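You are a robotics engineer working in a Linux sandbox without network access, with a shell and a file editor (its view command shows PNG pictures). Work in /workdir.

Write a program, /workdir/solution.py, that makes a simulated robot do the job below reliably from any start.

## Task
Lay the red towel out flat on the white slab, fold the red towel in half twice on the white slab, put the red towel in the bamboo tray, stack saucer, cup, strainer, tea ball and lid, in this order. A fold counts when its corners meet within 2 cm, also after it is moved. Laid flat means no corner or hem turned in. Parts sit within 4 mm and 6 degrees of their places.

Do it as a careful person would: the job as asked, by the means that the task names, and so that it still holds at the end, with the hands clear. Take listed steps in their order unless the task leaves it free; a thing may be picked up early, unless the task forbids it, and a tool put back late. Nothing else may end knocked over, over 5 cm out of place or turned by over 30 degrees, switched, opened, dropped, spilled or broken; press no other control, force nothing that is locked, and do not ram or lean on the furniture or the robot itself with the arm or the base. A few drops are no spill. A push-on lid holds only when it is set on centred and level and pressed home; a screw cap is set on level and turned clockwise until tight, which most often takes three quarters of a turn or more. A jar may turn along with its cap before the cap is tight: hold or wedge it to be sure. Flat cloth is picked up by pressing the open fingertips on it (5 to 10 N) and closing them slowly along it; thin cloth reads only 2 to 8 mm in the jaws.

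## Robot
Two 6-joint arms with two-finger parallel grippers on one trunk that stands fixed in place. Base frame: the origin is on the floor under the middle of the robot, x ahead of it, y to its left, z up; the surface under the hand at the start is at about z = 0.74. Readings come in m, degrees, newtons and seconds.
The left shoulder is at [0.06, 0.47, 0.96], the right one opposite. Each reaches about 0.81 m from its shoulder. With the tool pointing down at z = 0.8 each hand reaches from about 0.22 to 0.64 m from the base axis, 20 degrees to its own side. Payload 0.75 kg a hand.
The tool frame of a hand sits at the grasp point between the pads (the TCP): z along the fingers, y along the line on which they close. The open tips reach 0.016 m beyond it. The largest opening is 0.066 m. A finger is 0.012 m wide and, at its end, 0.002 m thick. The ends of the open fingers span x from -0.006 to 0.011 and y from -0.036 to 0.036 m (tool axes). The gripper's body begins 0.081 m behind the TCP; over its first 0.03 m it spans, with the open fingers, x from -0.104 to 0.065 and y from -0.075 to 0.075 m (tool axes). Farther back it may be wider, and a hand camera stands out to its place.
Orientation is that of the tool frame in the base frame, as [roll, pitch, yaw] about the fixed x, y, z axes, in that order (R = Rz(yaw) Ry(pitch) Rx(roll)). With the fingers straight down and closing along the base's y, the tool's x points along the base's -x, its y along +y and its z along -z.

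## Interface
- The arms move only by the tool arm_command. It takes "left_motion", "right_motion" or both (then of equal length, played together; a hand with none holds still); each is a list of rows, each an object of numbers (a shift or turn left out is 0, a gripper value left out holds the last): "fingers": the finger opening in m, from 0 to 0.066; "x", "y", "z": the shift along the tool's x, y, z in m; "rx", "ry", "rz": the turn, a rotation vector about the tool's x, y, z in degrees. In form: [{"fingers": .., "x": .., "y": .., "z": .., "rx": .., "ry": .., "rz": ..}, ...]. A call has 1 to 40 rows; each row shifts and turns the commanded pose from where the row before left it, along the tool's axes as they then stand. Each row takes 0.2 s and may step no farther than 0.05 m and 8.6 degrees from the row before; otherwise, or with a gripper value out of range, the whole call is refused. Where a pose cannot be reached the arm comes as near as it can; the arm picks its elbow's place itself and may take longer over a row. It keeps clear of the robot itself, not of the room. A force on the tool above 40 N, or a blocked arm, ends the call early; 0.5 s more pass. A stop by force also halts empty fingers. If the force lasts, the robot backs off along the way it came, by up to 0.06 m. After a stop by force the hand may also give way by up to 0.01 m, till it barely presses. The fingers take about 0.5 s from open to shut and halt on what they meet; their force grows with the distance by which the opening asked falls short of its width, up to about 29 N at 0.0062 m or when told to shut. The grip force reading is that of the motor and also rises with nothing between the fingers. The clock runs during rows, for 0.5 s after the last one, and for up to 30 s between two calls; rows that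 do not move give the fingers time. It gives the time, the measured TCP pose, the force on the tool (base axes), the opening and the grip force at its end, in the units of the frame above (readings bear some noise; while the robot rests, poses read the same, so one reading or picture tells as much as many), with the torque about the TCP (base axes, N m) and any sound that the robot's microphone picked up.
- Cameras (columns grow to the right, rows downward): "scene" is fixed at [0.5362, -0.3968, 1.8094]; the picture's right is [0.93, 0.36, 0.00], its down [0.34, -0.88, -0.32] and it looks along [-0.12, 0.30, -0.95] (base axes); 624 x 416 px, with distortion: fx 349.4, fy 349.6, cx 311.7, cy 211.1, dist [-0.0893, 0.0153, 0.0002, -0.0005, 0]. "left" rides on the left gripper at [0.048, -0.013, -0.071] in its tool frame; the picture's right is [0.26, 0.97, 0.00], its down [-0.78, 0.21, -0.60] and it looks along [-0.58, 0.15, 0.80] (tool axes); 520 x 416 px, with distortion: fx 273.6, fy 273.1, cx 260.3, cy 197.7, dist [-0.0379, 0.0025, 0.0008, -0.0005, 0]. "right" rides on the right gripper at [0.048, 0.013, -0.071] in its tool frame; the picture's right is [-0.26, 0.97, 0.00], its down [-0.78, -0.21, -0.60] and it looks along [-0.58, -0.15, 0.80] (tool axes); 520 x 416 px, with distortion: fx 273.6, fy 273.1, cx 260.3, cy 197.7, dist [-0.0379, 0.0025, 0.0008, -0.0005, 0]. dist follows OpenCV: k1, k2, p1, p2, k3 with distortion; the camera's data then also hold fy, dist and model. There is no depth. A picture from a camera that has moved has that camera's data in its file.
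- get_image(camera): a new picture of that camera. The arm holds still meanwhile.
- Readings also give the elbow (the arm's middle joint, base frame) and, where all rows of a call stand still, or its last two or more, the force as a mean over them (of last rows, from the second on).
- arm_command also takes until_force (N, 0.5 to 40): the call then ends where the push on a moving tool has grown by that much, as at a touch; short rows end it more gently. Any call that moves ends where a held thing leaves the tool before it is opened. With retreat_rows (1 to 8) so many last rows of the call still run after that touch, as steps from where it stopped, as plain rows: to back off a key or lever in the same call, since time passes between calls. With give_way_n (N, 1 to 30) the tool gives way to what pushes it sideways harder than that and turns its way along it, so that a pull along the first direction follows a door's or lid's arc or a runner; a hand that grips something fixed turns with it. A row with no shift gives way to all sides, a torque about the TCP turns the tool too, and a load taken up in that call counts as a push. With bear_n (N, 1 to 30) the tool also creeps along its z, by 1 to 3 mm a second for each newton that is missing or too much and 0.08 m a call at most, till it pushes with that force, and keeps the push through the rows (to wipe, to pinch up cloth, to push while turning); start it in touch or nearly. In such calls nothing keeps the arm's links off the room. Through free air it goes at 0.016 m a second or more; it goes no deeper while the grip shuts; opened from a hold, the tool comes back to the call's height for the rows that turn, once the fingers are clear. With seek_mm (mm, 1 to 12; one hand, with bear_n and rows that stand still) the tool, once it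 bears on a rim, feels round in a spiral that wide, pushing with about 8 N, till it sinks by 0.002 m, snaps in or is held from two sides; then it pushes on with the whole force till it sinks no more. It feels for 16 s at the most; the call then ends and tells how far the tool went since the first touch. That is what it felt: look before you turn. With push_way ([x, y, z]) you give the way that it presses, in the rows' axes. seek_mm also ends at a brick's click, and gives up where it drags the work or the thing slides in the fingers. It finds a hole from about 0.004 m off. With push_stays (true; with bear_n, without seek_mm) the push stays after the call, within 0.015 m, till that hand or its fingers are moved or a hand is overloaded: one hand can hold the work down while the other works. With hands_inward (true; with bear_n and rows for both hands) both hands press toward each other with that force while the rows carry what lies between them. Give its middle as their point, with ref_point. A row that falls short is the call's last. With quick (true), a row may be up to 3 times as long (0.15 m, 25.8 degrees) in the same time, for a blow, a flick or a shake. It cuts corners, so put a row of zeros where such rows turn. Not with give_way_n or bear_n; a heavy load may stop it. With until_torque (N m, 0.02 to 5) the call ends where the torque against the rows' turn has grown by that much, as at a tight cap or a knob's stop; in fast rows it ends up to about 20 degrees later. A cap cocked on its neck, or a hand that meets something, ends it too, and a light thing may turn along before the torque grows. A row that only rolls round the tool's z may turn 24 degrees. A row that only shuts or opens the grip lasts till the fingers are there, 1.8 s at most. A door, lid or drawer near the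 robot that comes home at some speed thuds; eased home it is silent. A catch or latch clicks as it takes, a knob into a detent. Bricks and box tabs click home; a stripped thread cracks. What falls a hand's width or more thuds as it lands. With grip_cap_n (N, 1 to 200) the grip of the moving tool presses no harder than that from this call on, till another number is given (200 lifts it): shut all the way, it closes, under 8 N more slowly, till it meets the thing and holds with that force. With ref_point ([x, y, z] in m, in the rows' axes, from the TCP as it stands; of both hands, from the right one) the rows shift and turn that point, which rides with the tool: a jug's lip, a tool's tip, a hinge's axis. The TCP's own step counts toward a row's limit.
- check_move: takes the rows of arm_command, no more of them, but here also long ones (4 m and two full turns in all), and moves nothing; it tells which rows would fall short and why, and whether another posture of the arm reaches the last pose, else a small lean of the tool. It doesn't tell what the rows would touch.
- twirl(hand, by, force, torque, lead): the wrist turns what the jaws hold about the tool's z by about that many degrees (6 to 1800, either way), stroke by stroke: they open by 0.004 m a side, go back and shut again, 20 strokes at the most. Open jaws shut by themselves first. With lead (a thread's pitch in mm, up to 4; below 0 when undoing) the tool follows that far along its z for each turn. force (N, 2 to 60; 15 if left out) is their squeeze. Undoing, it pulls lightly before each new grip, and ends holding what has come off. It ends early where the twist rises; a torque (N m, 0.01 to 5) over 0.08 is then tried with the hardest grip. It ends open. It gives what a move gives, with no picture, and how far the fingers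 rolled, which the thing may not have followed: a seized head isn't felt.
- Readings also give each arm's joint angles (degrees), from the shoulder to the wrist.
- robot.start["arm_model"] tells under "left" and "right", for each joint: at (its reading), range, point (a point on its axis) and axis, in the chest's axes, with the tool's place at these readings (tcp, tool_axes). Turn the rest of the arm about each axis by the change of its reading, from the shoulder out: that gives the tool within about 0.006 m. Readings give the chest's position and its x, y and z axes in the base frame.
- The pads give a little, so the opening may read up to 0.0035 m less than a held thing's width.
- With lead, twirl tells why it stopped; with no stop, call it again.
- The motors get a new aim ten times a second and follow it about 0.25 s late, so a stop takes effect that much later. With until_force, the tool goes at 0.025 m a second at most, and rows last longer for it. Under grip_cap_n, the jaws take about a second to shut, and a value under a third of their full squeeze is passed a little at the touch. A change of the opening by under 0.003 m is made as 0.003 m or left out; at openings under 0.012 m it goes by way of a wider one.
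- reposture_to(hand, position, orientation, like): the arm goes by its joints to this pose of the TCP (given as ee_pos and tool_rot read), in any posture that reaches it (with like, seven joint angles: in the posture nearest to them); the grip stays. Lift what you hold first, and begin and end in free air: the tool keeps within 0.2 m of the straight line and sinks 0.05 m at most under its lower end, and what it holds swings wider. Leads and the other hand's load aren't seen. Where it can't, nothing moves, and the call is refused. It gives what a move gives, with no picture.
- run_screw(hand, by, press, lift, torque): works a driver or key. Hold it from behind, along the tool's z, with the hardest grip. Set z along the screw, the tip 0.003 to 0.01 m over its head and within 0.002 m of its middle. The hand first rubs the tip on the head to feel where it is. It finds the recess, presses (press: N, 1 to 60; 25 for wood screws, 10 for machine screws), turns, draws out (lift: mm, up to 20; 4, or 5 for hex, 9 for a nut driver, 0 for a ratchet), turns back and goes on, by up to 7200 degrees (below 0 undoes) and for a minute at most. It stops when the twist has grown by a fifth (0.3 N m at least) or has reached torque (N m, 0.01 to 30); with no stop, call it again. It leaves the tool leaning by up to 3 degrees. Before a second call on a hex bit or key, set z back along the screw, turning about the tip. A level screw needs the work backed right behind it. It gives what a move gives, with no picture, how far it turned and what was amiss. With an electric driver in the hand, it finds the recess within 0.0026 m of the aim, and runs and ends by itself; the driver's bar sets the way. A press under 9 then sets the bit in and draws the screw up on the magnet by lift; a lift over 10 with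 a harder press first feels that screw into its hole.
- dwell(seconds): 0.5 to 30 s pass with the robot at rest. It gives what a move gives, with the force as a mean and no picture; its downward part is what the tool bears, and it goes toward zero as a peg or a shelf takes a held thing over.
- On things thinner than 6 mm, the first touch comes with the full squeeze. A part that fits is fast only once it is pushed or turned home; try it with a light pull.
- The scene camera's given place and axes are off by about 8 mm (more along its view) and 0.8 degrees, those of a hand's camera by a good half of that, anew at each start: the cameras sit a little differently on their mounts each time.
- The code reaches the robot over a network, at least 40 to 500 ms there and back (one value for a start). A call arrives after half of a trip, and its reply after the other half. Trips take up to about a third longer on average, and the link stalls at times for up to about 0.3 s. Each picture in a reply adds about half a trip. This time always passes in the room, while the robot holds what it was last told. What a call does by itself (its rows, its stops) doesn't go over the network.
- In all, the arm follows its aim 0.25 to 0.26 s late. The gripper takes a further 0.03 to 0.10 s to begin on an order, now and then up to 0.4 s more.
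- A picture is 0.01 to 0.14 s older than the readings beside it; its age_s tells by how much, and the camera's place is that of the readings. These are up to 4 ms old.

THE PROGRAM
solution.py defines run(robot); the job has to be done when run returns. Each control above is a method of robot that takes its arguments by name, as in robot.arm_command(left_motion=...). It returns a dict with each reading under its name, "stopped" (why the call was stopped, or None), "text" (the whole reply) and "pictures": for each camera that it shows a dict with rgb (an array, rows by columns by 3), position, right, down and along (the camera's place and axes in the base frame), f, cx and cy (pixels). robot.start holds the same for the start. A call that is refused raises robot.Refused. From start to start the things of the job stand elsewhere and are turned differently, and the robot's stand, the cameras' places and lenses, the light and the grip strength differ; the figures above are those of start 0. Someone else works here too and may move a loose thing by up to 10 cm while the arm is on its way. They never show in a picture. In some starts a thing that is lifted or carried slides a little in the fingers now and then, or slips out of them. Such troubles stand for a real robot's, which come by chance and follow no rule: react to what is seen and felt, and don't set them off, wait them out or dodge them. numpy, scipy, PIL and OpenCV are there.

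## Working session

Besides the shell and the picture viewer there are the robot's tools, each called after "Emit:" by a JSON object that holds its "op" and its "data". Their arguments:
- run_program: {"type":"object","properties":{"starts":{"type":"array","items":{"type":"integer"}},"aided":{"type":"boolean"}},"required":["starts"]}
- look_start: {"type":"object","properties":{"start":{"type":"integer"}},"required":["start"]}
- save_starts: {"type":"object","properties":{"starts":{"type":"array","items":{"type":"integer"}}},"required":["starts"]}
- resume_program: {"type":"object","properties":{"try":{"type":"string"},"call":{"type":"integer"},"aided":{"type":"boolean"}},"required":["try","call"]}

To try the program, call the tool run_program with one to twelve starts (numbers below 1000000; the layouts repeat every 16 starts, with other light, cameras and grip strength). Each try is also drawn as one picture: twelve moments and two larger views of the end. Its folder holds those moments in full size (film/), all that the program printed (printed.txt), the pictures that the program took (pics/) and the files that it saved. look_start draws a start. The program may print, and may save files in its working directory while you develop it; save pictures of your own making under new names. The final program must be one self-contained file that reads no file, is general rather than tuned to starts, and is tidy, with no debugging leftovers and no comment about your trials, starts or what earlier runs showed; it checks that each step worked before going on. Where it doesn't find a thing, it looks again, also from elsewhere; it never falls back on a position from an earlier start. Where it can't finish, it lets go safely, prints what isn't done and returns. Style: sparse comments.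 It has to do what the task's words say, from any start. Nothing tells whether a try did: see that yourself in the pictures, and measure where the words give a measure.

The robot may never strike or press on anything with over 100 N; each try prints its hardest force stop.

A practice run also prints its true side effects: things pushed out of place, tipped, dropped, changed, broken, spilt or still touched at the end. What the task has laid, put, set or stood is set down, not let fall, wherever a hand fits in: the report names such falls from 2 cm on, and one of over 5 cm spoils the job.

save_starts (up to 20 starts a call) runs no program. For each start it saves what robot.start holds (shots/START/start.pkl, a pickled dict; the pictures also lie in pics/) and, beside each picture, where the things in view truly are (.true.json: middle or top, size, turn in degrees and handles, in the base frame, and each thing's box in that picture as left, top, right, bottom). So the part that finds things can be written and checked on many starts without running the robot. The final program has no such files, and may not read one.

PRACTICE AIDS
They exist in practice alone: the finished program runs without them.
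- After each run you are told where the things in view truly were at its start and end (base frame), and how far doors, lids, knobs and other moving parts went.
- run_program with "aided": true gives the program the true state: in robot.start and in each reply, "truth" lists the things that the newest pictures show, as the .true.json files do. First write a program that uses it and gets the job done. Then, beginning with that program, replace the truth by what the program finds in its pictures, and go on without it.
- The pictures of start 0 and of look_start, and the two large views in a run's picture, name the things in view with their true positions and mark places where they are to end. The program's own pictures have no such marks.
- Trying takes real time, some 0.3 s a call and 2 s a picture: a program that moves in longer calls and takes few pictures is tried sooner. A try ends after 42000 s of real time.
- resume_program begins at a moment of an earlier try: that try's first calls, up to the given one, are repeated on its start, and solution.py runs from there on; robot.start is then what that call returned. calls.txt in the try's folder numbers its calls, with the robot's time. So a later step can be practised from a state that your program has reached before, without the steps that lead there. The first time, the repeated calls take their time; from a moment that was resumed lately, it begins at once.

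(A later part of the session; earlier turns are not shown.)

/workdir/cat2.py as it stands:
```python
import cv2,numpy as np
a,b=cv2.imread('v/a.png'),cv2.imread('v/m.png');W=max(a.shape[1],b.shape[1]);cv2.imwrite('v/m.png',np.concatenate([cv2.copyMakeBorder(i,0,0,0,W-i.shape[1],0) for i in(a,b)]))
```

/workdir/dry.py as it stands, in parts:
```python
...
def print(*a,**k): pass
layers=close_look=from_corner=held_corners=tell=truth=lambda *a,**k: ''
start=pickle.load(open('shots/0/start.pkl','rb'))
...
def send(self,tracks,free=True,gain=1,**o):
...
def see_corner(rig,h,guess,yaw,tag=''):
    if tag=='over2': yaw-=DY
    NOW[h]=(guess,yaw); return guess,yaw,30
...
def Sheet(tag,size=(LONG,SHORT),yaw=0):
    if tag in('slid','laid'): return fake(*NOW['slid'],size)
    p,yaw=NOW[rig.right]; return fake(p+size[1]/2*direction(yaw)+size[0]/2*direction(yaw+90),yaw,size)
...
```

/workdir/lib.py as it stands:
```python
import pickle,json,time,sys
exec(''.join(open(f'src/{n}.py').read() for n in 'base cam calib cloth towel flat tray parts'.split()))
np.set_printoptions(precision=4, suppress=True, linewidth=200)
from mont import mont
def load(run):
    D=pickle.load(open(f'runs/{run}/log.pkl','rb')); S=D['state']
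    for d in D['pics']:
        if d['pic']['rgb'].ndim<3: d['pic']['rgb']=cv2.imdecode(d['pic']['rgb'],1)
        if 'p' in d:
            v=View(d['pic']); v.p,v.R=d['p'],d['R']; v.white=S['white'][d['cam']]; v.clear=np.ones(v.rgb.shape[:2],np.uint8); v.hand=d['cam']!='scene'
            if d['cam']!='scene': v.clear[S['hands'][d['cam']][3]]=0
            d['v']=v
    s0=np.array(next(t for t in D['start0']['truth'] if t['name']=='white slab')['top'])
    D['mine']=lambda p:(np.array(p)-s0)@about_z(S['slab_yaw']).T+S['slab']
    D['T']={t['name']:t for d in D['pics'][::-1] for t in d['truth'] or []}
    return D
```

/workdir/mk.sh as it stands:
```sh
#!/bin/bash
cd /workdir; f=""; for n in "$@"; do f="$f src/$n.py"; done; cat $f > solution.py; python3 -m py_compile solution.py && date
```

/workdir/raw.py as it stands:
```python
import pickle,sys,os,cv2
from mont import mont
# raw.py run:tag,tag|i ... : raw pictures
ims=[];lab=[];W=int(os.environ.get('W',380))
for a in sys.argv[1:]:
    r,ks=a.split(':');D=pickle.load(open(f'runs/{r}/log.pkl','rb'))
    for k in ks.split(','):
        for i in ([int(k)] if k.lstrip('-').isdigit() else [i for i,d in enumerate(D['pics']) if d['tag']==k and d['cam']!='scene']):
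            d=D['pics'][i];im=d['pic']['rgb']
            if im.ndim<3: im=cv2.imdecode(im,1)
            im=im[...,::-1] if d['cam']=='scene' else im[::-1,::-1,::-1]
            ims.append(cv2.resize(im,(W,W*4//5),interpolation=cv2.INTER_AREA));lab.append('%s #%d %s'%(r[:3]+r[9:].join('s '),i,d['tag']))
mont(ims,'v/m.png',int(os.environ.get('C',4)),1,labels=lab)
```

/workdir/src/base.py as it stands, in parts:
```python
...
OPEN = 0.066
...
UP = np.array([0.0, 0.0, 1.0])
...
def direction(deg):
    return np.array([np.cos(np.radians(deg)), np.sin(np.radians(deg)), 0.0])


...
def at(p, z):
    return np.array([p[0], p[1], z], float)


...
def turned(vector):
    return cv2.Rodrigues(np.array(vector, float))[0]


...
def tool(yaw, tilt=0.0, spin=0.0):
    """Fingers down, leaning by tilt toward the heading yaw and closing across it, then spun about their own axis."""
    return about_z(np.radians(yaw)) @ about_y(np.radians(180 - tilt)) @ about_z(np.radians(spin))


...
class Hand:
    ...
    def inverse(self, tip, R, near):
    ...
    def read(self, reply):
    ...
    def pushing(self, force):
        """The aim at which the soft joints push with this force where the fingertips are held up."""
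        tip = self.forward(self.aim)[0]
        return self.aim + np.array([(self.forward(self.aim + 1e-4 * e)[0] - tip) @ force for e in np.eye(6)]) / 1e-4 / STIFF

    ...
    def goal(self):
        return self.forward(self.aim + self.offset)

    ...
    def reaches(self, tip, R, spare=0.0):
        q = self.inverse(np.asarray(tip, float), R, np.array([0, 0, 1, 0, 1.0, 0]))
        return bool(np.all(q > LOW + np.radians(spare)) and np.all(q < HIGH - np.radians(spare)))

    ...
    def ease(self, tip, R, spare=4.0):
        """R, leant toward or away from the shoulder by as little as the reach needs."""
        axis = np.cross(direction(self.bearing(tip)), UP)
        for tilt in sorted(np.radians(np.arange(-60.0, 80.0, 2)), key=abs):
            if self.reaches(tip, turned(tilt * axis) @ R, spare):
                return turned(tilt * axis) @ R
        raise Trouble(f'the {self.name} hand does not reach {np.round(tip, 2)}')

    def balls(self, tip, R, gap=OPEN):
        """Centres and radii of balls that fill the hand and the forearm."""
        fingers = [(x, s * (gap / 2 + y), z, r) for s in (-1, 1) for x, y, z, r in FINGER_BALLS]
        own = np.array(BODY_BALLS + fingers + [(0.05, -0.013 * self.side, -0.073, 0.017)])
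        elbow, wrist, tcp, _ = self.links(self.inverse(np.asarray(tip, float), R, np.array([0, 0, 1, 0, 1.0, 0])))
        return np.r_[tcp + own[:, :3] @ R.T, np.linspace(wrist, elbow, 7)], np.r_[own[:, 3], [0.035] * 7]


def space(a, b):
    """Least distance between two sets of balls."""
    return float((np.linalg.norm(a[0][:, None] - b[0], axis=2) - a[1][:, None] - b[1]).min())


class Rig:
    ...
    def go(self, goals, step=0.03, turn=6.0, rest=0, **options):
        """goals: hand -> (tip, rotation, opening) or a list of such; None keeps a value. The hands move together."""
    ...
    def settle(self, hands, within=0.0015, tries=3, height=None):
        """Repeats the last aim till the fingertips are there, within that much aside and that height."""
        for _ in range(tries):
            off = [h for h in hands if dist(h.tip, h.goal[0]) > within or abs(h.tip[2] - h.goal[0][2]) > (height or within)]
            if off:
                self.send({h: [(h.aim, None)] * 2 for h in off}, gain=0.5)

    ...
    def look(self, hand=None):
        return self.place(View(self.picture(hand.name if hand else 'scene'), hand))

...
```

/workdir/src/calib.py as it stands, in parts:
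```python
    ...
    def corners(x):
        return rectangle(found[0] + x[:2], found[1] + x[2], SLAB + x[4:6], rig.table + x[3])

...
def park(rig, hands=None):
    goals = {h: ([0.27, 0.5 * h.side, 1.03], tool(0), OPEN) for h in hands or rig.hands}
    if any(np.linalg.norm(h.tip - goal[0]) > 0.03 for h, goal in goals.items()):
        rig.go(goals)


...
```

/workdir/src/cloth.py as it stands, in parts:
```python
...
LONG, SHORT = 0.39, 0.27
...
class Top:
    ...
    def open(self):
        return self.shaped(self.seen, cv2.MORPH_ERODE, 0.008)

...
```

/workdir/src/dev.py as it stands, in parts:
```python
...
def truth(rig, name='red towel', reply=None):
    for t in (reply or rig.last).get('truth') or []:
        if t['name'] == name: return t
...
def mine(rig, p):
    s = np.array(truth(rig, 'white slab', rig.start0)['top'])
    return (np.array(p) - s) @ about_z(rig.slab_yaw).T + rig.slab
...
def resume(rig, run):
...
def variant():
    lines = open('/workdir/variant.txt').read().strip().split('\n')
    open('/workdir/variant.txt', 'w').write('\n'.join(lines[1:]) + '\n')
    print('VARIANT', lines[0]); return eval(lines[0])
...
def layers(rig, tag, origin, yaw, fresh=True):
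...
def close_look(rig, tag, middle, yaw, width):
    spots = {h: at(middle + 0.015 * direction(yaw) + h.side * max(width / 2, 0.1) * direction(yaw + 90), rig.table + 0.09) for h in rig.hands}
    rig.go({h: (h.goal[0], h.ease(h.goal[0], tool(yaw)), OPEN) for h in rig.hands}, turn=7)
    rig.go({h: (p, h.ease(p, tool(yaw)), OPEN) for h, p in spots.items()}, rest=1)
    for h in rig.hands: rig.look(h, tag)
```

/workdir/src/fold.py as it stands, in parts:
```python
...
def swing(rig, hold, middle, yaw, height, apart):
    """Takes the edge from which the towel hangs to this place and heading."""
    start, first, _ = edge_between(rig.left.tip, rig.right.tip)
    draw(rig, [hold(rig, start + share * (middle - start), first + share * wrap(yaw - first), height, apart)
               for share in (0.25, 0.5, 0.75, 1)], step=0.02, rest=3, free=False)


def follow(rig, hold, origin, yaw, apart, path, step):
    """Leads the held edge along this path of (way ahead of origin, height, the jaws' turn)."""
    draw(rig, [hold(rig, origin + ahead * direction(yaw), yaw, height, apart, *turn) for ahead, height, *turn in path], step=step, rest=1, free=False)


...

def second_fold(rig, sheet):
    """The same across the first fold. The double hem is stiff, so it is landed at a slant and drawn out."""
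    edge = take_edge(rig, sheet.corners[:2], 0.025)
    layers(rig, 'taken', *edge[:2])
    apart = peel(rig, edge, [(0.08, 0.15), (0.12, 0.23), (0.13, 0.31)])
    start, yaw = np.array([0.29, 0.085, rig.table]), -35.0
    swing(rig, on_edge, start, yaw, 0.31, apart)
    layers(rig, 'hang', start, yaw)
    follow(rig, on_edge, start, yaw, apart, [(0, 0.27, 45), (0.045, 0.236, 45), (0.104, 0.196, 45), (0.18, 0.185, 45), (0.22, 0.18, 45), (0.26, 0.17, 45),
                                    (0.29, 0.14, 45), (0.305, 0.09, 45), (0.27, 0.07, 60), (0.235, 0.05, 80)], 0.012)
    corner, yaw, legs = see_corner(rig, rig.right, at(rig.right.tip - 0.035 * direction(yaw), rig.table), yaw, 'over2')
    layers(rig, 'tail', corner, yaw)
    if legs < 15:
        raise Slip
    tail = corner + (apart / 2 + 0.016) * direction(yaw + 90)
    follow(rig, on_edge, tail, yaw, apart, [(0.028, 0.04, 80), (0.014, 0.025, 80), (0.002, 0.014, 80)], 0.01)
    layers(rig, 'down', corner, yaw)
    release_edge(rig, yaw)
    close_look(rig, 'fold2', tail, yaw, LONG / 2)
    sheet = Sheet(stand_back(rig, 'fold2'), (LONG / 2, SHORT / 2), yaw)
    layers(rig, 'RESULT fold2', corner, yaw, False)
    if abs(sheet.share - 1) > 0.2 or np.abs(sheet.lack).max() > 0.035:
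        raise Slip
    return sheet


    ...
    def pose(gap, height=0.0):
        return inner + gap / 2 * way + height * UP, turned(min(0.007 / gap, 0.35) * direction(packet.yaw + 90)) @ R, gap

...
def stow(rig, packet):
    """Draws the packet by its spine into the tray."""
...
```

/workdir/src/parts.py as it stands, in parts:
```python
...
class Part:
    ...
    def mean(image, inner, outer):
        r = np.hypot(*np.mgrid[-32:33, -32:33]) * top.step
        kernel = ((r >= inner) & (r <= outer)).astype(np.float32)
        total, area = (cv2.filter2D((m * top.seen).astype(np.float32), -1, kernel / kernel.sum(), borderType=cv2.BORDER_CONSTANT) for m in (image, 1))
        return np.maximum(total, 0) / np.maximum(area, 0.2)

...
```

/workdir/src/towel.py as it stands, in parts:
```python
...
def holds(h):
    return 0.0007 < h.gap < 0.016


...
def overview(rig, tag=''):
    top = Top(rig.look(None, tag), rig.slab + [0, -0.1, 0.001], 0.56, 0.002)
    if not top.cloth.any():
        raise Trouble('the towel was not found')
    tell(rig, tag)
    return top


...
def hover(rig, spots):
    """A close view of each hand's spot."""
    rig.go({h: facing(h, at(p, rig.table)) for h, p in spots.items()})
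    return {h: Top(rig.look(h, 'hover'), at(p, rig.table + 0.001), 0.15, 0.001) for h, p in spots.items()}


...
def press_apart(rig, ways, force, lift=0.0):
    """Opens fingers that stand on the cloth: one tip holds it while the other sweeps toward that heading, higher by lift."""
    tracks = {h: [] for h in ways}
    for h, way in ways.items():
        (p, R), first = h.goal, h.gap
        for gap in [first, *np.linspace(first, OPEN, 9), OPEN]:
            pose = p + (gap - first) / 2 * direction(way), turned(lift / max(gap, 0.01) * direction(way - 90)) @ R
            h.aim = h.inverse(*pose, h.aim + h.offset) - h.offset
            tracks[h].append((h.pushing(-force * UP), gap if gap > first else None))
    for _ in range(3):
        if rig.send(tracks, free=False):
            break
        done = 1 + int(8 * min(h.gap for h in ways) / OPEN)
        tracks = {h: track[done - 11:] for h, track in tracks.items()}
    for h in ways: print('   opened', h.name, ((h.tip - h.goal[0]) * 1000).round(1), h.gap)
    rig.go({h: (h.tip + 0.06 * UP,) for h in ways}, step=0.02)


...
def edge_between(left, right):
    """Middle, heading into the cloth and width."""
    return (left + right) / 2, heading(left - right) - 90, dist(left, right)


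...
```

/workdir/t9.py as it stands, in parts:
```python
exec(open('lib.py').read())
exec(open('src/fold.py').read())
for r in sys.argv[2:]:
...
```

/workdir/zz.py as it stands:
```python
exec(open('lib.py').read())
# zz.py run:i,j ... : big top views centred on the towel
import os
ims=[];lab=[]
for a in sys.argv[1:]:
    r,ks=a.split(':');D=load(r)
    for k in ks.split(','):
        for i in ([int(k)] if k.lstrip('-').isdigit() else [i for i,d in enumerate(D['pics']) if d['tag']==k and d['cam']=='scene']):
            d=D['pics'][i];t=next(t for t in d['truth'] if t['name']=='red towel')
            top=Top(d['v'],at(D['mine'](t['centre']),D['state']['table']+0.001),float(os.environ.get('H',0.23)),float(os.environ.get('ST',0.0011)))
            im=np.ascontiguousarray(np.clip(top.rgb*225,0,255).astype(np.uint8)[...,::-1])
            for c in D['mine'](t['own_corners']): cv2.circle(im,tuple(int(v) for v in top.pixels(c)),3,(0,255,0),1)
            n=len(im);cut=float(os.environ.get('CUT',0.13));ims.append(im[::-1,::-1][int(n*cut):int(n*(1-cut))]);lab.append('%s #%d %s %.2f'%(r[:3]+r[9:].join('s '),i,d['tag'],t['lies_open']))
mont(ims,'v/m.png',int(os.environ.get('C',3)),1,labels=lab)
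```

View /workdir/v/m.png

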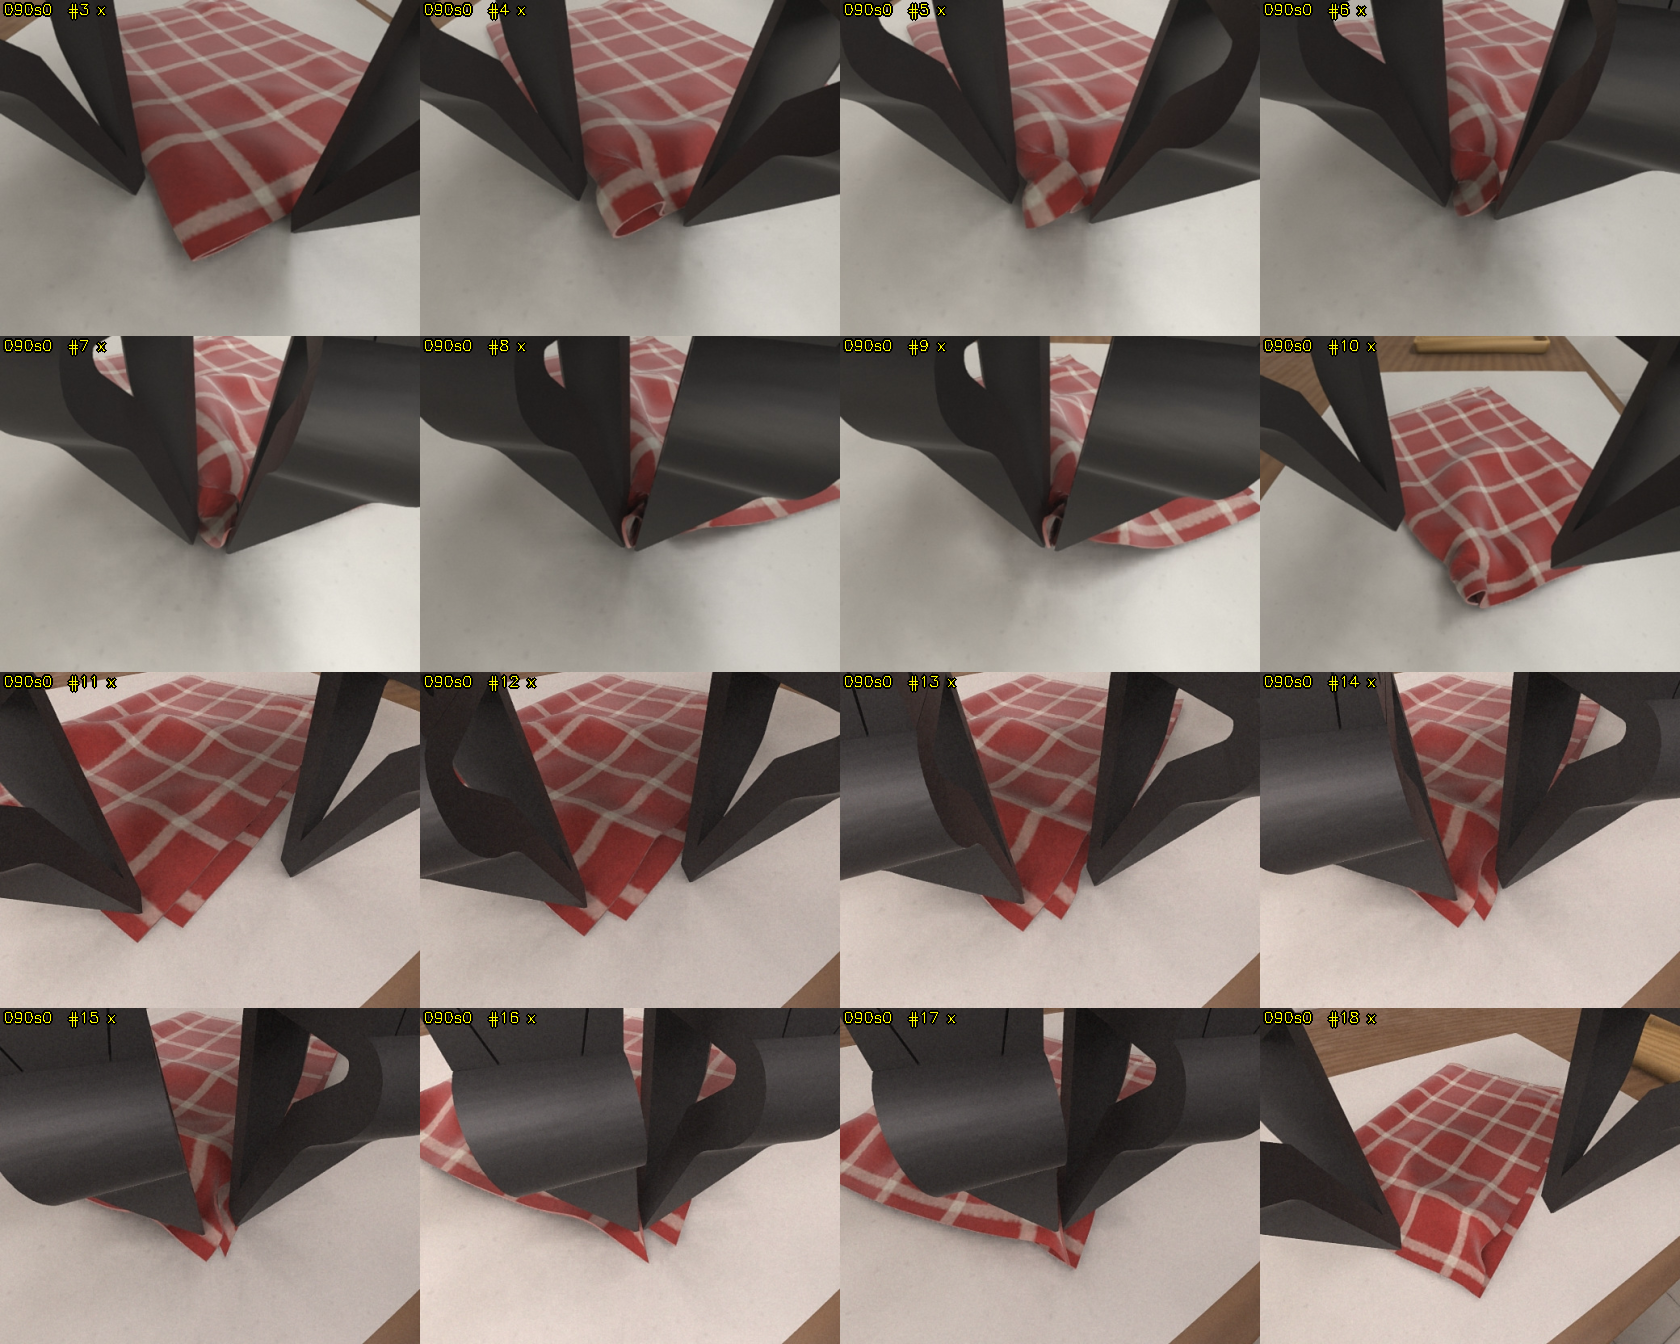

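```bash
cd /workdir
cat > src/e48.py <<'E'

def on_side(rig, middle, yaw, height, apart, roll=0):
    spots = {h: at(middle + h.side * apart / 2 * direction(yaw + 90), rig.table + height) for h in rig.hands}
    return {h: (p, h.ease(p, turned(np.radians(roll) * direction(yaw - 90)) @ tool(yaw + 90, -10 * (h is rig.left)), 1.5)) for h, p in spots.items()}
def job(rig):
    resume(rig, '087'); L, R = rig.hands; V = variant()
    sheet = Sheet(overview(rig, 'fold1'), (SHORT, LONG / 2), 30)
    ends = sheet.corners[:2]
    middle, yaw, width = edge_between(*ends)
    rig.go({h: (*p, OPEN) for h, p in on_side(rig, middle + 0.01 * direction(yaw), yaw, 0.08, width - 0.02).items()}, rest=1)
    middle, yaw, width = edge_between(*(see_corner(rig, h, end, yaw)[0] for h, end in zip(rig.hands, ends)))
    apart = width - 0.024; IN = V['IN']; A = np.array([direction(yaw), direction(yaw + 90), UP]).T
    def poses(gap, height=0.0):
        return {h: (*p, gap) for h, p in on_side(rig, middle + (IN - gap / 2) * direction(yaw), yaw, height, apart, min(np.degrees(V['d'] / gap), 12)).items()}
    rig.go({h: [poses(0.062, z)[h] for z in (0.04, 0.016)] for h in rig.hands}); rig.settle(rig.hands, 0.002)
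    rig.go(poses(0.062), step=0.005, free=False)
    for w in (0.062, 0.04, 0.026, 0.014):
        for _ in range(2):
            tracks = {h: [] for h in rig.hands}
            for g in np.linspace(max(L.gap, R.gap), w, 4)[1:]:
                for h, (p, Rt, _) in poses(g).items():
                    h.aim = h.inverse(p, Rt, h.aim + h.offset) - h.offset
                    tracks[h].append((h.pushing(-V['f'] * UP), g))
            if rig.send(tracks, free=False): break
        for h in rig.hands:
            rig.look(h, 'x' + h.name[0] if w != 0.026 else ''); print(h.name, h.gap, ((h.tip - poses(w)[h][0]) @ A * 1000).round(1), 'roll %.1f' % np.degrees(h.pose[1][:, 2] @ direction(yaw)), end=' ')
        print(''); layers(rig, 'c', middle, yaw, False)
    for _ in range(3):
        if rig.go({h: [(p, None, 0)] * 2 for h, (p, _, _) in poses(0.005, -0.001).items()}, free=False): break
    layers(rig, 'shut', middle, yaw)
    origin = middle + IN * direction(yaw)
    rig.go({h: [on_side(rig, origin + s * direction(yaw), yaw, z, apart, r)[h] for s, z, r in ((0.002, 0.02, 6), (0.012, 0.05, 0))] for h in rig.hands}, step=0.008, free=False)
    for h in rig.hands: rig.look(h, 'x' + h.name[0])
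    layers(rig, 'up', middle, yaw)
    rig.go({h: [on_side(rig, origin + s * direction(yaw), yaw, z, apart, r)[h] for s, z, r in ((0.002, 0.02, 0), (0, 0.004, 0))] for h in rig.hands}, step=0.008, free=False)
    press_apart(rig, {h: yaw + 180 for h in rig.hands}, 1, 0.0)
    for h in rig.hands: rig.look(h, 'x' + h.name[0])
    layers(rig, 'end', middle, yaw)
E
echo "dict(IN=0.051,d=0.005,f=4)" > variant.txt; ./mk.sh base cam calib cloth dev towel flat tray fold e48
```

```text
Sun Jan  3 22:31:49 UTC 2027
```

Emit:
{"op": "resume_program", "data": {"try": "090_start0", "call": 155, "aided": true}}

```text
start 0: the program ran to its end; ended at 288 s after 34 calls; force stops 2, the hardest at 47 N; side effects: towel tray was pushed out of place; picture: runs/091_start0/film.png
truly, at the start (base frame, m): red towel middle [0.526, 0.111, 0.76], its own corners [[0.582, 0.207, 0.742], [0.473, 0.121, 0.741], [0.503, -0.007, 0.741], [0.597, 0.148, 0.744]], 25% lying open; white slab top [0.448, -0.02, 0.74], turned -90.0 degrees; towel tray top [0.464, -0.36, 0.746], turned -104.0 degrees; green saucer middle [0.318, 0.258, 0.757], turned -25.0 degrees; green tea cup middle [0.421, 0.372, 0.783], turned -90.0 degrees; tea strainer middle [0.634, 0.316, 0.761], turned 72.0 degrees; pressed tea ball middle [0.535, 0.277, 0.762], turned -91.0 degrees; green cup lid middle [0.309, 0.372, 0.766], turned 86.0 degrees; tea board middle [0.423, 0.325, 0.747], turned -90.0 degrees
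truly, at the end (base frame, m): red towel middle [0.446, -0.06, 0.742], its own corners [[0.298, 0.007, 0.746], [0.314, 0.001, 0.75], [0.434, -0.226, 0.741], [0.431, -0.218, 0.748]], 50% lying open; white slab top [0.448, -0.02, 0.74], turned -90.0 degrees; towel tray top [0.425, -0.448, 0.746], turned -90.0 degrees; green saucer middle [0.318, 0.258, 0.757], turned -25.0 degrees; green tea cup middle [0.421, 0.372, 0.783], turned -90.0 degrees; tea strainer middle [0.634, 0.316, 0.761], turned 72.0 degrees; pressed tea ball middle [0.535, 0.277, 0.762], turned -91.0 degrees; green cup lid middle [0.309, 0.372, 0.766], turned 86.0 degrees; tea board middle [0.423, 0.325, 0.747], turned -90.0 degrees
```

```bash
cd /workdir && cat runs/091_start0/mine.txt | cut -c1-190 | tail -n +4;  W=340 C=5 python3 raw.py 091_start0:xr,xl
```

```text
    corner left [457. 125.] yaw -58 legs 51
    corner right [290.  24.] yaw -58 legs 53
left 0.0619 [ 0.9 -0.2  3. ] roll 4.8 right 0.0613 [-3.8  1.2  2.3] roll 4.1 
c t=268 pairs 7 12 cross 273 275 all 280 [[1, -98, 6], [6, -94, 3], [281, -98, 1], [273, -95, 10]]
!! call not played 269.4 stopped in row 3 (left hand): the force on the tool passed its limit at 47 N (the readings are from after the stop); the commanded pose is now the measured one []
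left 0.0432 [-9.8  0.4  2. ] roll 5.0 right 0.0379 [-11.2   0.    2.3] roll 5.9 
c t=271 pairs 9 12 cross 270 274 all 279 [[1, -96, 11], [6, -94, 3], [279, -99, 1], [271, -97, 9]]
!! call not played 272.3 stopped in row 3 (left hand): the force on the tool passed its limit at 47 N (the readings are from after the stop); the commanded pose is now the measured one []
left 0.0266 [-10.1   2.6   2.4] roll 8.6 right 0.025 [-11.2  -2.7   2.4] roll 9.5 
c t=274 pairs 15 12 cross 258 256 all 266 [[13, -99, 12], [24, -87, 11], [279, -99, 1], [271, -97, 9]]
left 0.0158 [-7.5  3.9  2.2] roll 9.8 right 0.0135 [-10.6  -2.6   1.5] roll 10.9 
c t=276 pairs 19 12 cross 247 248 all 256 [[26, -98, 11], [34, -80, 10], [281, -100, 1], [273, -98, 9]]
shut t=278 pairs 17 12 cross 233 243 all 243 [[49, -92, 9], [49, -74, 9], [290, -100, 1], [282, -98, 9]] hands [47, 88, 1] [49, -83, 6] 0.0024 0.0022
up t=280 pairs 17 11 cross 222 232 all 232 [[65, -96, 49], [65, -78, 49], [291, -100, 1], [283, -98, 8]] hands [61, 86, 47] [65, -86, 46] 0.0022 0.0019
   opened left [-1.3 -1.3 -0.3] 0.066
   opened right [ 2.6 -0.8  1. ] 0.066
end t=288 pairs 18 11 cross 261 257 all 270 [[22, -96, 6], [35, -85, 10], [292, -99, 1], [283, -98, 8]] hands [17, 83, 55] [23, -88, 56] 0.066 0.066
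```

View /workdir/v/m.png

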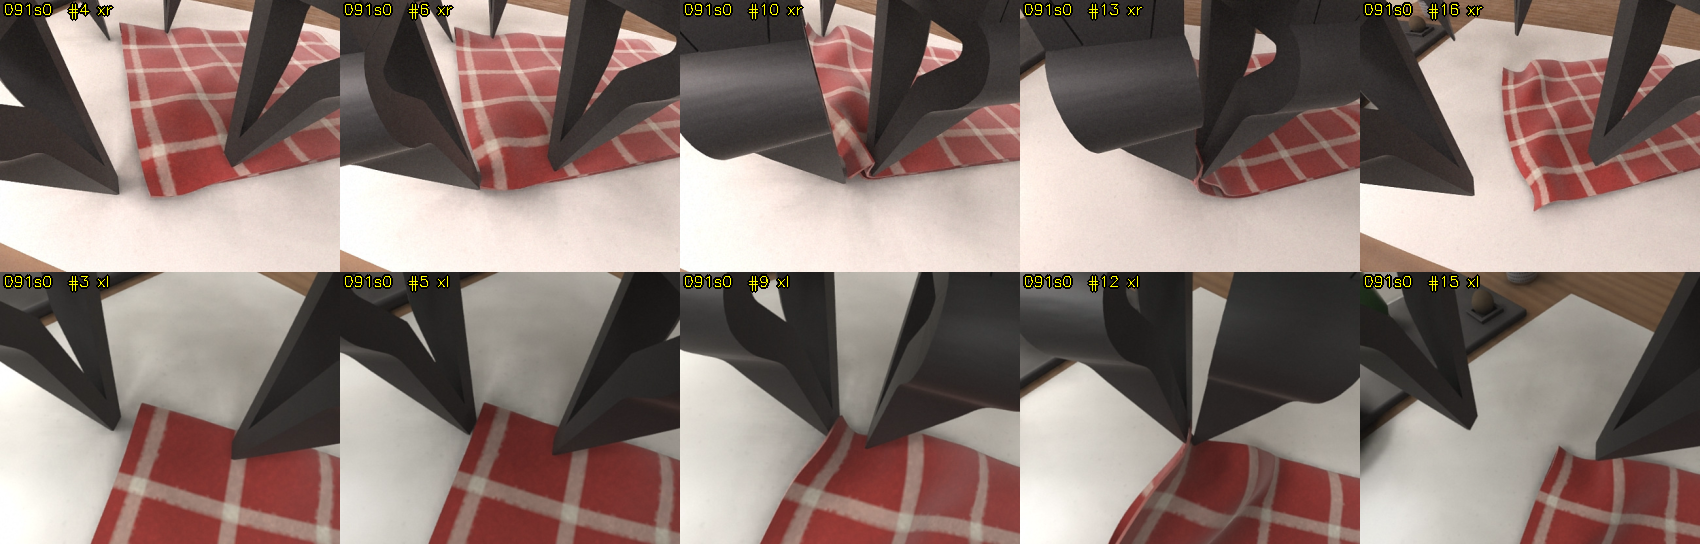

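```bash
cd /workdir
python3 - <<'E'
s=open('src/fold.py').read()
a=s.index('def second_fold'); b=s.index("    close_look(rig, 'fold2'")
s=s[:a]+'''def on_side(rig, middle, yaw, height, apart, roll=0):
    """Both hands with their jaws across a side that runs across the heading yaw, rolled alike toward it."""
    spots = {h: at(middle + h.side * apart / 2 * direction(yaw + 90), rig.table + height) for h in rig.hands}
    for roll in np.radians(np.arange(roll, 50)):
        poses = {h: (p, turned(roll * direction(yaw - 90)) @ tool(yaw + 90, -20 * (h is rig.left))) for h, p in spots.items()}
        if rig.left.reaches(*poses[rig.left], 4):
            break
    return {h: (p, h.ease(p, R, 1.5)) for h, (p, R) in poses.items()}


def pleat(rig, poses, force):
    """Shuts the fingers through poses(gap, height), pressing them on the table."""
    hands = list(poses(0.06, 0))
    rig.go({h: [(*poses(0.06, height)[h], 0.06) for height in (0.05, 0.018)] for h in hands})
    rig.settle(hands, 0.002)
    rig.go(poses(0.06, 0.001), step=0.005, free=False)
    for _ in range(4):
        tracks, first = {h: [] for h in hands}, max(h.gap for h in hands)
        for gap in np.linspace(first, 0.014, int(first / 0.008) + 1):
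            for h, pose in poses(gap, 0).items():
                h.aim = h.inverse(*pose, h.aim + h.offset) - h.offset
                tracks[h].append((h.pushing(-force * UP), gap))
        if rig.send(tracks, free=False):
            break
    for h in hands: print('   pleat', h.name, h.gap, ((h.tip - h.goal[0]) * 1000).round(1), h.force)
    for _ in range(3):
        if rig.go({h: [(None, None, 0)] * 2 for h in hands}, free=False):
            break
    return all(holds(h) for h in hands)


V = dict(IN=0.053, d=0.004, f=1.5, R=0.035, L=0.018, far=0.26)
def take_side(rig, ends):
    middle, yaw, width = edge_between(*ends)
    rig.go({h: (*pose, OPEN) for h, pose in on_side(rig, middle + 0.01 * direction(yaw), yaw, 0.08, width - 0.04).items()}, rest=1)
    middle, yaw, width = edge_between(*(see_corner(rig, h, end, yaw)[0] for h, end in zip(rig.hands, ends)))
    apart = width - V['R'] - V['L']
    middle = middle + V['IN'] * direction(yaw) + (V['R'] - V['L']) / 2 * direction(yaw + 90)
    if not pleat(rig, lambda gap, height: on_side(rig, middle - gap / 2 * direction(yaw), yaw, height, apart, min(np.degrees(V['d'] / gap), 12)), V['f']):
        raise Slip
    return middle - 0.007 * direction(yaw), yaw, apart


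def second_fold(rig, sheet):
    """The same across the first fold. The double hem is stiff, so it is landed at a slant and drawn out."""
    middle, yaw, apart = take_side(rig, sheet.corners[:2])
    layers(rig, 'taken', middle, yaw)
    follow(rig, on_side, middle, yaw, apart, [(0.002, 0.02, 8), (0.02, 0.06), (0.055, 0.14), (0.09, 0.21), (0.1, 0.28)], 0.015)
    start, yaw = np.array([0.29, 0.085, rig.table]), -35.0
    swing(rig, on_side, start, yaw, 0.28, apart)
    layers(rig, 'hang', start, yaw); rig.look(rig.right, 'x')
    far = V['far']
    for leg in [[(0, 0.25), (0.045, 0.216)], [(0.104, 0.178)], [(0.15, 0.168)], [(far - 0.06, 0.16)], [(far - 0.02, 0.13), (far, 0.085)]]:
        follow(rig, on_side, start, yaw, apart, leg, 0.012)
        layers(rig, 'land', start, yaw); rig.look(rig.right, 'x')
    follow(rig, on_side, start, yaw, apart, [(far - 0.035, 0.06)], 0.012)
    corner, yaw, legs = see_corner(rig, rig.right, at(rig.right.tip - 0.085 * direction(yaw) - V['R'] * direction(yaw + 90), rig.table), yaw, 'over2')
    layers(rig, 'tail', corner, yaw)
    c = mine(rig, truth(rig, reply=rig.seen)['own_corners']); corner = at(c[np.argsort(c[:, 2])[:2]].mean(0), rig.table)
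    tail = corner + (apart / 2 + V['R']) * direction(yaw + 90)
    follow(rig, on_side, tail, yaw, apart, [(0.065, 0.04), (0.048, 0.022), (0.044, 0.01)], 0.01)
    layers(rig, 'down', corner, yaw); rig.look(rig.right, 'x')
    press_apart(rig, {h: yaw + 180 for h in rig.hands}, 0, 0.012)
    layers(rig, 'opened', corner, yaw); rig.look(rig.right, 'x')
'''+s[b:]
s=s.replace("    close_look(rig, 'fold2', tail, yaw, LONG / 2)\n","    park(rig, [rig.left]); hover(rig, {rig.right: corner + 0.03 * direction(yaw + 45)})\n")
open('src/fold.py','w').write(s)
E
cat > src/e49.py <<'E'

def job(rig):
    resume(rig, '087'); V.update(variant())
    sheet = Sheet(overview(rig, 'fold1'), (SHORT, LONG / 2), 30)
    try: stow(rig, second_fold(rig, sheet))
    except Slip:
        import traceback; print('RESULT slip', [l.split(', ', 1)[1] for l in traceback.format_exc().split('\n') if 'File' in l][1:])
E
sed -i 's/^layers=close_look/mine=lambda r,c:np.array([NOW[r.right][0]]*4)\nlayers=close_look/; s/=tell=truth=lambda \*a,\*\*k: ..$/=tell=lambda *a,**k: ""\ntruth=lambda *a,**k: {"own_corners":0}; Rig.seen=None/' dry.py; python3 dry.py | grep -v -E "lay_out|first_fold" | head -12; echo "dict()" > variant.txt; ./mk.sh base cam calib cloth dev towel flat tray fold e49
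```

```text
== 0.448 -0.02 0.24
  take_side:1332/pleat:1307                  apart 5 joint 6.6 stand 90 low 80 tilt 20
  take_side:1332/pleat:1309                  apart 5 joint 5.0 stand 90 low 63 tilt 20
  take_side:1332/pleat:1316                  apart 5 joint 2.7 stand 89 low 56 tilt 23
  take_side:1332/pleat:1320                  apart 5 joint 2.7 stand 94 low 56 tilt 23
  second_fold:1341                           apart 5 joint 4.6 stand 96 low 69 tilt 47
  second_fold:1343/swing:1239                apart 4 joint 5.6 stand 196 low 298 tilt 43
  second_fold:1347                           apart 5 joint 4.5 stand 156 low 130 tilt 30
  second_fold:1349                           apart 5 joint 5.3 stand 167 low 120 tilt 28
  second_fold:1354                           apart 4 joint 4.1 stand 128 low 64 tilt 29
  second_fold:1356/press_apart:798           apart 2 joint -16.9 stand 107 low 11 tilt 54
  second_fold:1356/press_apart:803           apart 5 joint 5.6 stand 121 low 91 tilt 21
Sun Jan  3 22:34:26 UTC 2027
```

```bash
cd /workdir && python3 - <<'E'
import pickle,types
exec(open('src/base.py').read())
rig=Rig(types.SimpleNamespace(start=pickle.load(open('shots/0/start.pkl','rb')))); L,R=rig.hands
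for apart in (0.13,0.14,0.15,0.16):
  print(apart,[[round(1000*space(L.balls(np.array([0.3,0,0.74])+apart*direction(32),tool(32,a),0.03),R.balls([0.3,0,0.74],tool(32,b),0.03))) for a in (-10,-20,-30,-40)] for b in (0,6,12)])
E
```

```text
0.13 [[-9, -4, 8, 24], [4, 12, 25, 41], [18, 27, 41, 57]]
0.14 [[-5, 3, 17, 33], [10, 19, 33, 49], [25, 35, 49, 66]]
0.15 [[1, 11, 26, 42], [16, 27, 42, 58], [32, 43, 58, 75]]
0.16 [[8, 19, 35, 52], [24, 36, 51, 68], [40, 52, 67, 84]]
```

```bash
cd /workdir && sed -i 's/tool(yaw + 90, -20 \* (h is rig.left))/tool(yaw + 90, -18 if h is rig.left else 6)/' src/fold.py && sed -i 's|lift / max(gap, 0.01)|lift / max(gap, 0.04)|' src/towel.py && sed -i 's/for h in rig.hands}, 0, 0.012)/for h in rig.hands}, 0, 0.003)/' src/fold.py && python3 dry.py | grep -v -E "lay_out|first_fold" | head -5;  ./mk.sh base cam calib cloth dev towel flat tray fold e49
```

```text
== 0.448 -0.02 0.24
  second_fold:1341                           apart 18 joint 4.7 stand 89 low 71 tilt 46
  second_fold:1343/swing:1239                apart 18 joint 6.0 stand 196 low 300 tilt 42
  second_fold:1356/press_apart:798           apart 18 joint -0.2 stand 100 low 70 tilt 23
== 0.448 0.03 0.145
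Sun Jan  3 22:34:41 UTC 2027
```

Emit:
{"op": "resume_program", "data": {"try": "091_start0", "call": 155, "aided": true}}

```text
start 0: the program ran to its end; ended at 323 s after 47 calls; force stops 0; side effects: towel tray was pushed out of place; picture: runs/092_start0/film.png
truly, at the start (base frame, m): red towel middle [0.526, 0.111, 0.76], its own corners [[0.582, 0.207, 0.742], [0.473, 0.121, 0.741], [0.503, -0.007, 0.741], [0.597, 0.148, 0.744]], 25% lying open; white slab top [0.448, -0.02, 0.74], turned -90.0 degrees; towel tray top [0.464, -0.36, 0.746], turned -104.0 degrees; green saucer middle [0.318, 0.258, 0.757], turned -25.0 degrees; green tea cup middle [0.421, 0.372, 0.783], turned -90.0 degrees; tea strainer middle [0.634, 0.316, 0.761], turned 72.0 degrees; pressed tea ball middle [0.535, 0.277, 0.762], turned -91.0 degrees; green cup lid middle [0.309, 0.372, 0.766], turned 86.0 degrees; tea board middle [0.423, 0.325, 0.747], turned -90.0 degrees
truly, at the end (base frame, m): red towel middle [0.384, -0.002, 0.745], its own corners [[0.302, -0.04, 0.755], [0.305, -0.052, 0.748], [0.252, 0.029, 0.748], [0.253, -0.018, 0.741]], 34% lying open; white slab top [0.448, -0.02, 0.74], turned -90.0 degrees; towel tray top [0.425, -0.448, 0.746], turned -90.0 degrees; green saucer middle [0.318, 0.258, 0.757], turned -25.0 degrees; green tea cup middle [0.421, 0.372, 0.783], turned -90.0 degrees; tea strainer middle [0.634, 0.316, 0.761], turned 72.0 degrees; pressed tea ball middle [0.535, 0.277, 0.762], turned -91.0 degrees; green cup lid middle [0.309, 0.372, 0.766], turned 86.0 degrees; bamboo tray middle [0.425, -0.448, 0.751], turned -90.0 degrees; tea board middle [0.423, 0.325, 0.747], turned -90.0 degrees
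RESULT fold2 t=322 pairs 14 48 cross 56 97 all 97 [[28, 10, 15], [40, 7, 8], [-57, 0, 8], [-15, -22, 1]]
RESULT slip ['line 1493, in second_fold']
```

```bash
cd /workdir && cat runs/092_start0/mine.txt | cut -c1-190 | tail -n +4;  H=0.17 ST=0.001 C=5 CUT=0.1 python3 zz.py 092_start0:tail,opened,fold2,dragged,stowed; cp v/m.png v/a.png; W=340 C=5 python3 raw.py 092_start0:x,over2,hover,spine; python3 cat2.py
```

```text
    corner left [457. 125.] yaw -58 legs 56
    corner right [289.  27.] yaw -60 legs 53
   pleat left 0.0137 [ 3.3 -1.   7.2] [-0.1  1.2  2.5]
   pleat right 0.0141 [-2.9 11.4  6.4] [-6.7 -9.3  7.5]
taken t=277 pairs 14 11 cross 260 254 all 268 [[-29, -98, 5], [-16, -101, 8], [238, -104, 1], [230, -102, 9]] hands [0, 73, 3] [-11, -70, 2] 0.0114 0.0058
hang t=287 pairs 13 54 cross 247 277 all 281 [[-16, -103, 282], [-4, -105, 277], [-19, -62, 4], [3, -100, 36]] hands [-2, 71, 284] [-4, -71, 277] 0.0115 0.0022
land t=290 pairs 13 38 cross 217 212 all 217 [[32, -99, 217], [43, -102, 212], [-7, -70, 9], [17, -99, 1]] hands [43, 70, 219] [44, -69, 211] 0.0115 0.0022
land t=293 pairs 13 39 cross 195 205 all 205 [[90, -100, 182], [102, -102, 178], [-7, -70, 8], [18, -99, 1]] hands [102, 70, 181] [102, -69, 176] 0.0115 0.0022
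land t=295 pairs 13 43 cross 206 226 all 226 [[135, -100, 171], [146, -103, 167], [-11, -69, 8], [18, -100, 1]] hands [148, 69, 171] [147, -70, 165] 0.0115 0.0022
land t=297 pairs 13 44 cross 203 227 all 227 [[185, -100, 162], [197, -103, 160], [31, -75, 8], [62, -106, 1]] hands [202, 69, 161] [198, -70, 158] 0.0115 0.0022
land t=300 pairs 14 46 cross 187 227 all 227 [[240, -96, 85], [252, -101, 86], [41, -74, 8], [73, -107, 1]] hands [263, 67, 93] [255, -67, 84] 0.0115 0.0022
    over2 right [ 413. -106.] yaw -61 legs 3
tail t=303 pairs 14 48 cross 147 190 all 190 [[1, -12, 63], [15, -10, 63], [-159, -63, 8], [-114, -79, 1]] hands [-55, 145, 57] [2, 21, 60] 0.0115 0.0022
down t=307 pairs 13 49 cross 57 97 all 97 [[28, 11, 13], [40, 7, 17], [-57, 12, 8], [-19, -19, 1]] hands [45, 175, 13] [43, 39, 10] 0.0112 0.0024
   opened left [-3.3  0.3 -1.1] 0.066
   opened right [ 0.9  1.7 -0.3] 0.066
opened t=311 pairs 14 48 cross 56 97 all 97 [[28, 10, 15], [40, 7, 8], [-57, 0, 8], [-15, -22, 1]] hands [11, 173, 66] [9, 38, 66] 0.066 0.066
!! hands 9 mm apart 311.4
  [fold2 t=322] [[307, -40, 15], [310, -52, 8], [257, 29, 8], [258, -18, 1]] open 0.34 top 0.77
   border 0.236
   sheet 1.370 yaw -45 [120. 113.  94. 111.] [-19.  25. -49.  -5.] [ 5.  4. 27.  9.]
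RESULT fold2 t=322 pairs 14 48 cross 56 97 all 97 [[28, 10, 15], [40, 7, 8], [-57, 0, 8], [-15, -22, 1]]
RESULT slip ['line 1493, in second_fold']
```

View /workdir/v/m.png

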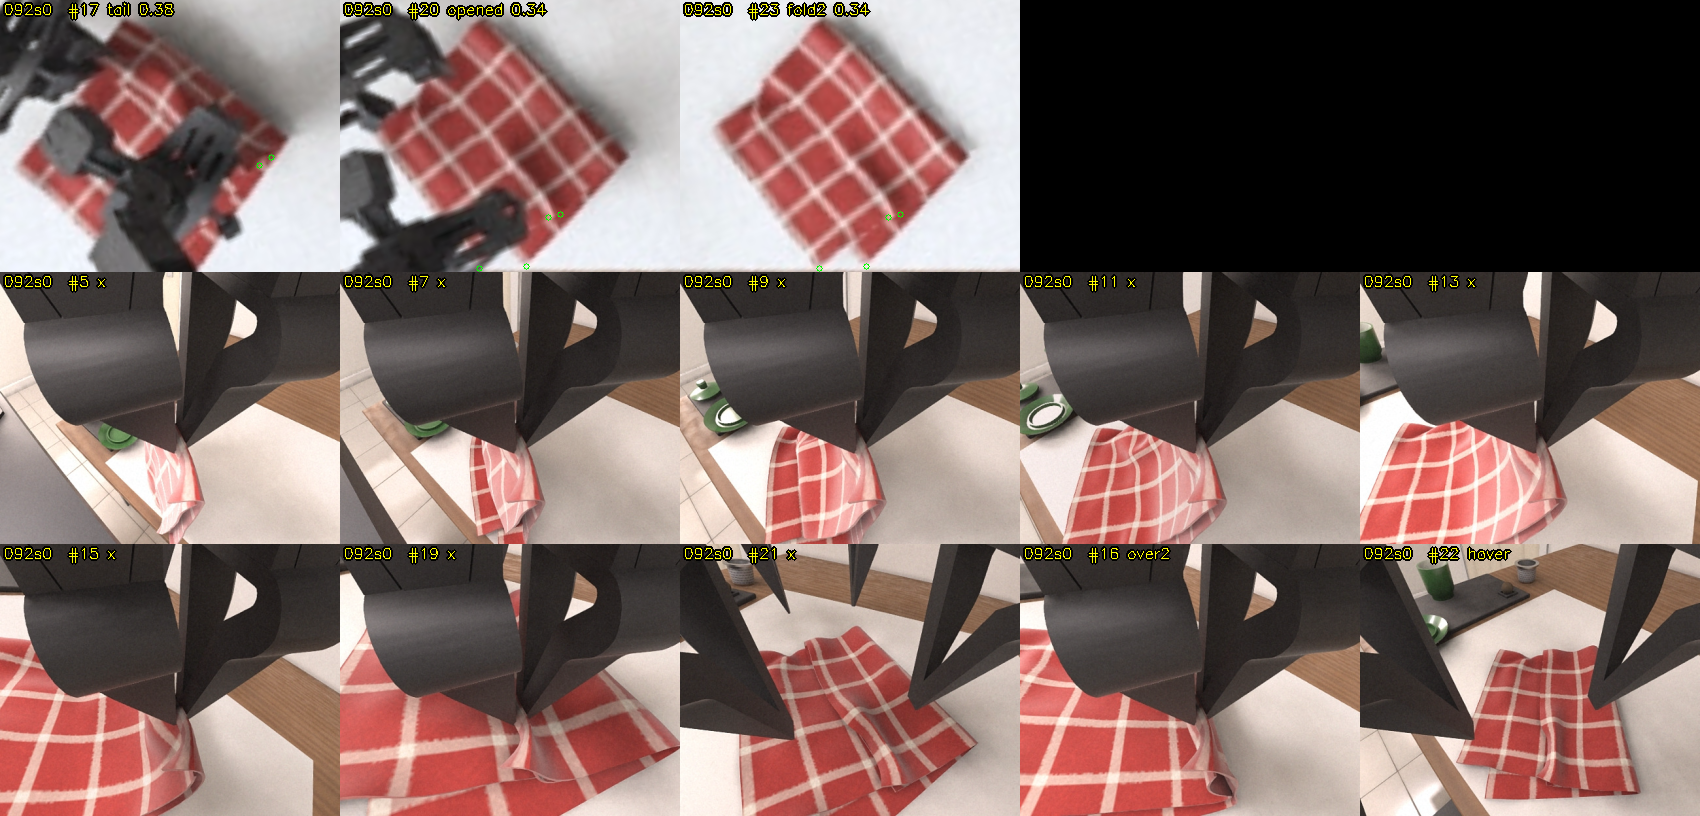

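```bash
cd /workdir
python3 - <<'E'
s=open('src/fold.py').read()
s=s.replace("tracks[h].append((h.pushing(-force * UP), gap))\n        if rig.send(tracks, free=False):\n            break\n    for h in hands: print('   pleat', h.name, h.gap, ((h.tip - h.goal[0]) * 1000).round(1), h.force)",
"tracks[h].append((h.pushing(force[h]), gap))\n        if rig.send(tracks, free=False):\n            break\n    for h in hands: print('   pleat', h.name, h.gap, ((h.tip - poses(0.014, 0)[h][0]) @ poses(0.014, 0)[h][1] * 1000).round(1), h.force); rig.look(h, 'y')")
s=s.replace("if rig.go({h: [(None, None, 0)] * 2 for h in hands}, free=False):","if rig.go({h: [(*pose, 0)] * 2 for h, pose in poses(0.01, 0).items()}, free=False):")
s=s.replace("12)), V['f']):","12)),\n                 {h: f * (V['lead'] * direction(yaw) - UP) for h, f in zip(rig.hands, V['f'])}):")
s=s.replace("d=0.004, f=1.5,","d=0.002, f=(1.5, 4), lead=0.5,").replace("far=0.26","far=0.22")
s=s.replace("""    follow(rig, on_side, middle, yaw, apart, [(0.002, 0.02, 8), (0.02, 0.06), (0.055, 0.14), (0.09, 0.21), (0.1, 0.28)], 0.015)""","""    follow(rig, on_side, middle, yaw, apart, [(0.002, 0.02, 8), (0.02, 0.06)], 0.012)
    layers(rig, 'up', middle, yaw); rig.look(rig.right, 'x')
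    follow(rig, on_side, middle, yaw, apart, [(0.055, 0.14), (0.09, 0.21), (0.1, 0.3)], 0.015)""").replace("yaw, 0.28, apart)","yaw, 0.3, apart)")
s=s.replace("[(0.15, 0.168)], [(far - 0.06, 0.16)], ","[(far - 0.06, 0.165)], ")
open('src/fold.py','w').write(s)
E
echo "dict()" > variant.txt; ./mk.sh base cam calib cloth dev towel flat tray fold e49
cat > f2.sh <<'E'
cd /workdir; r=$1; cat runs/$r/mine.txt | cut -c1-170 | tail -n +4 | grep -v -E "border|^  \[";  H=0.15 ST=0.0009 C=5 CUT=0.05 python3 zz.py $r:tail,fold2,dragged,stowed; cp v/m.png v/a.png; W=300 C=6 python3 raw.py $r:y,x,over2,hover; python3 cat2.py; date
E
chmod +x f2.sh
```

```text
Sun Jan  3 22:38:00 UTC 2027
```

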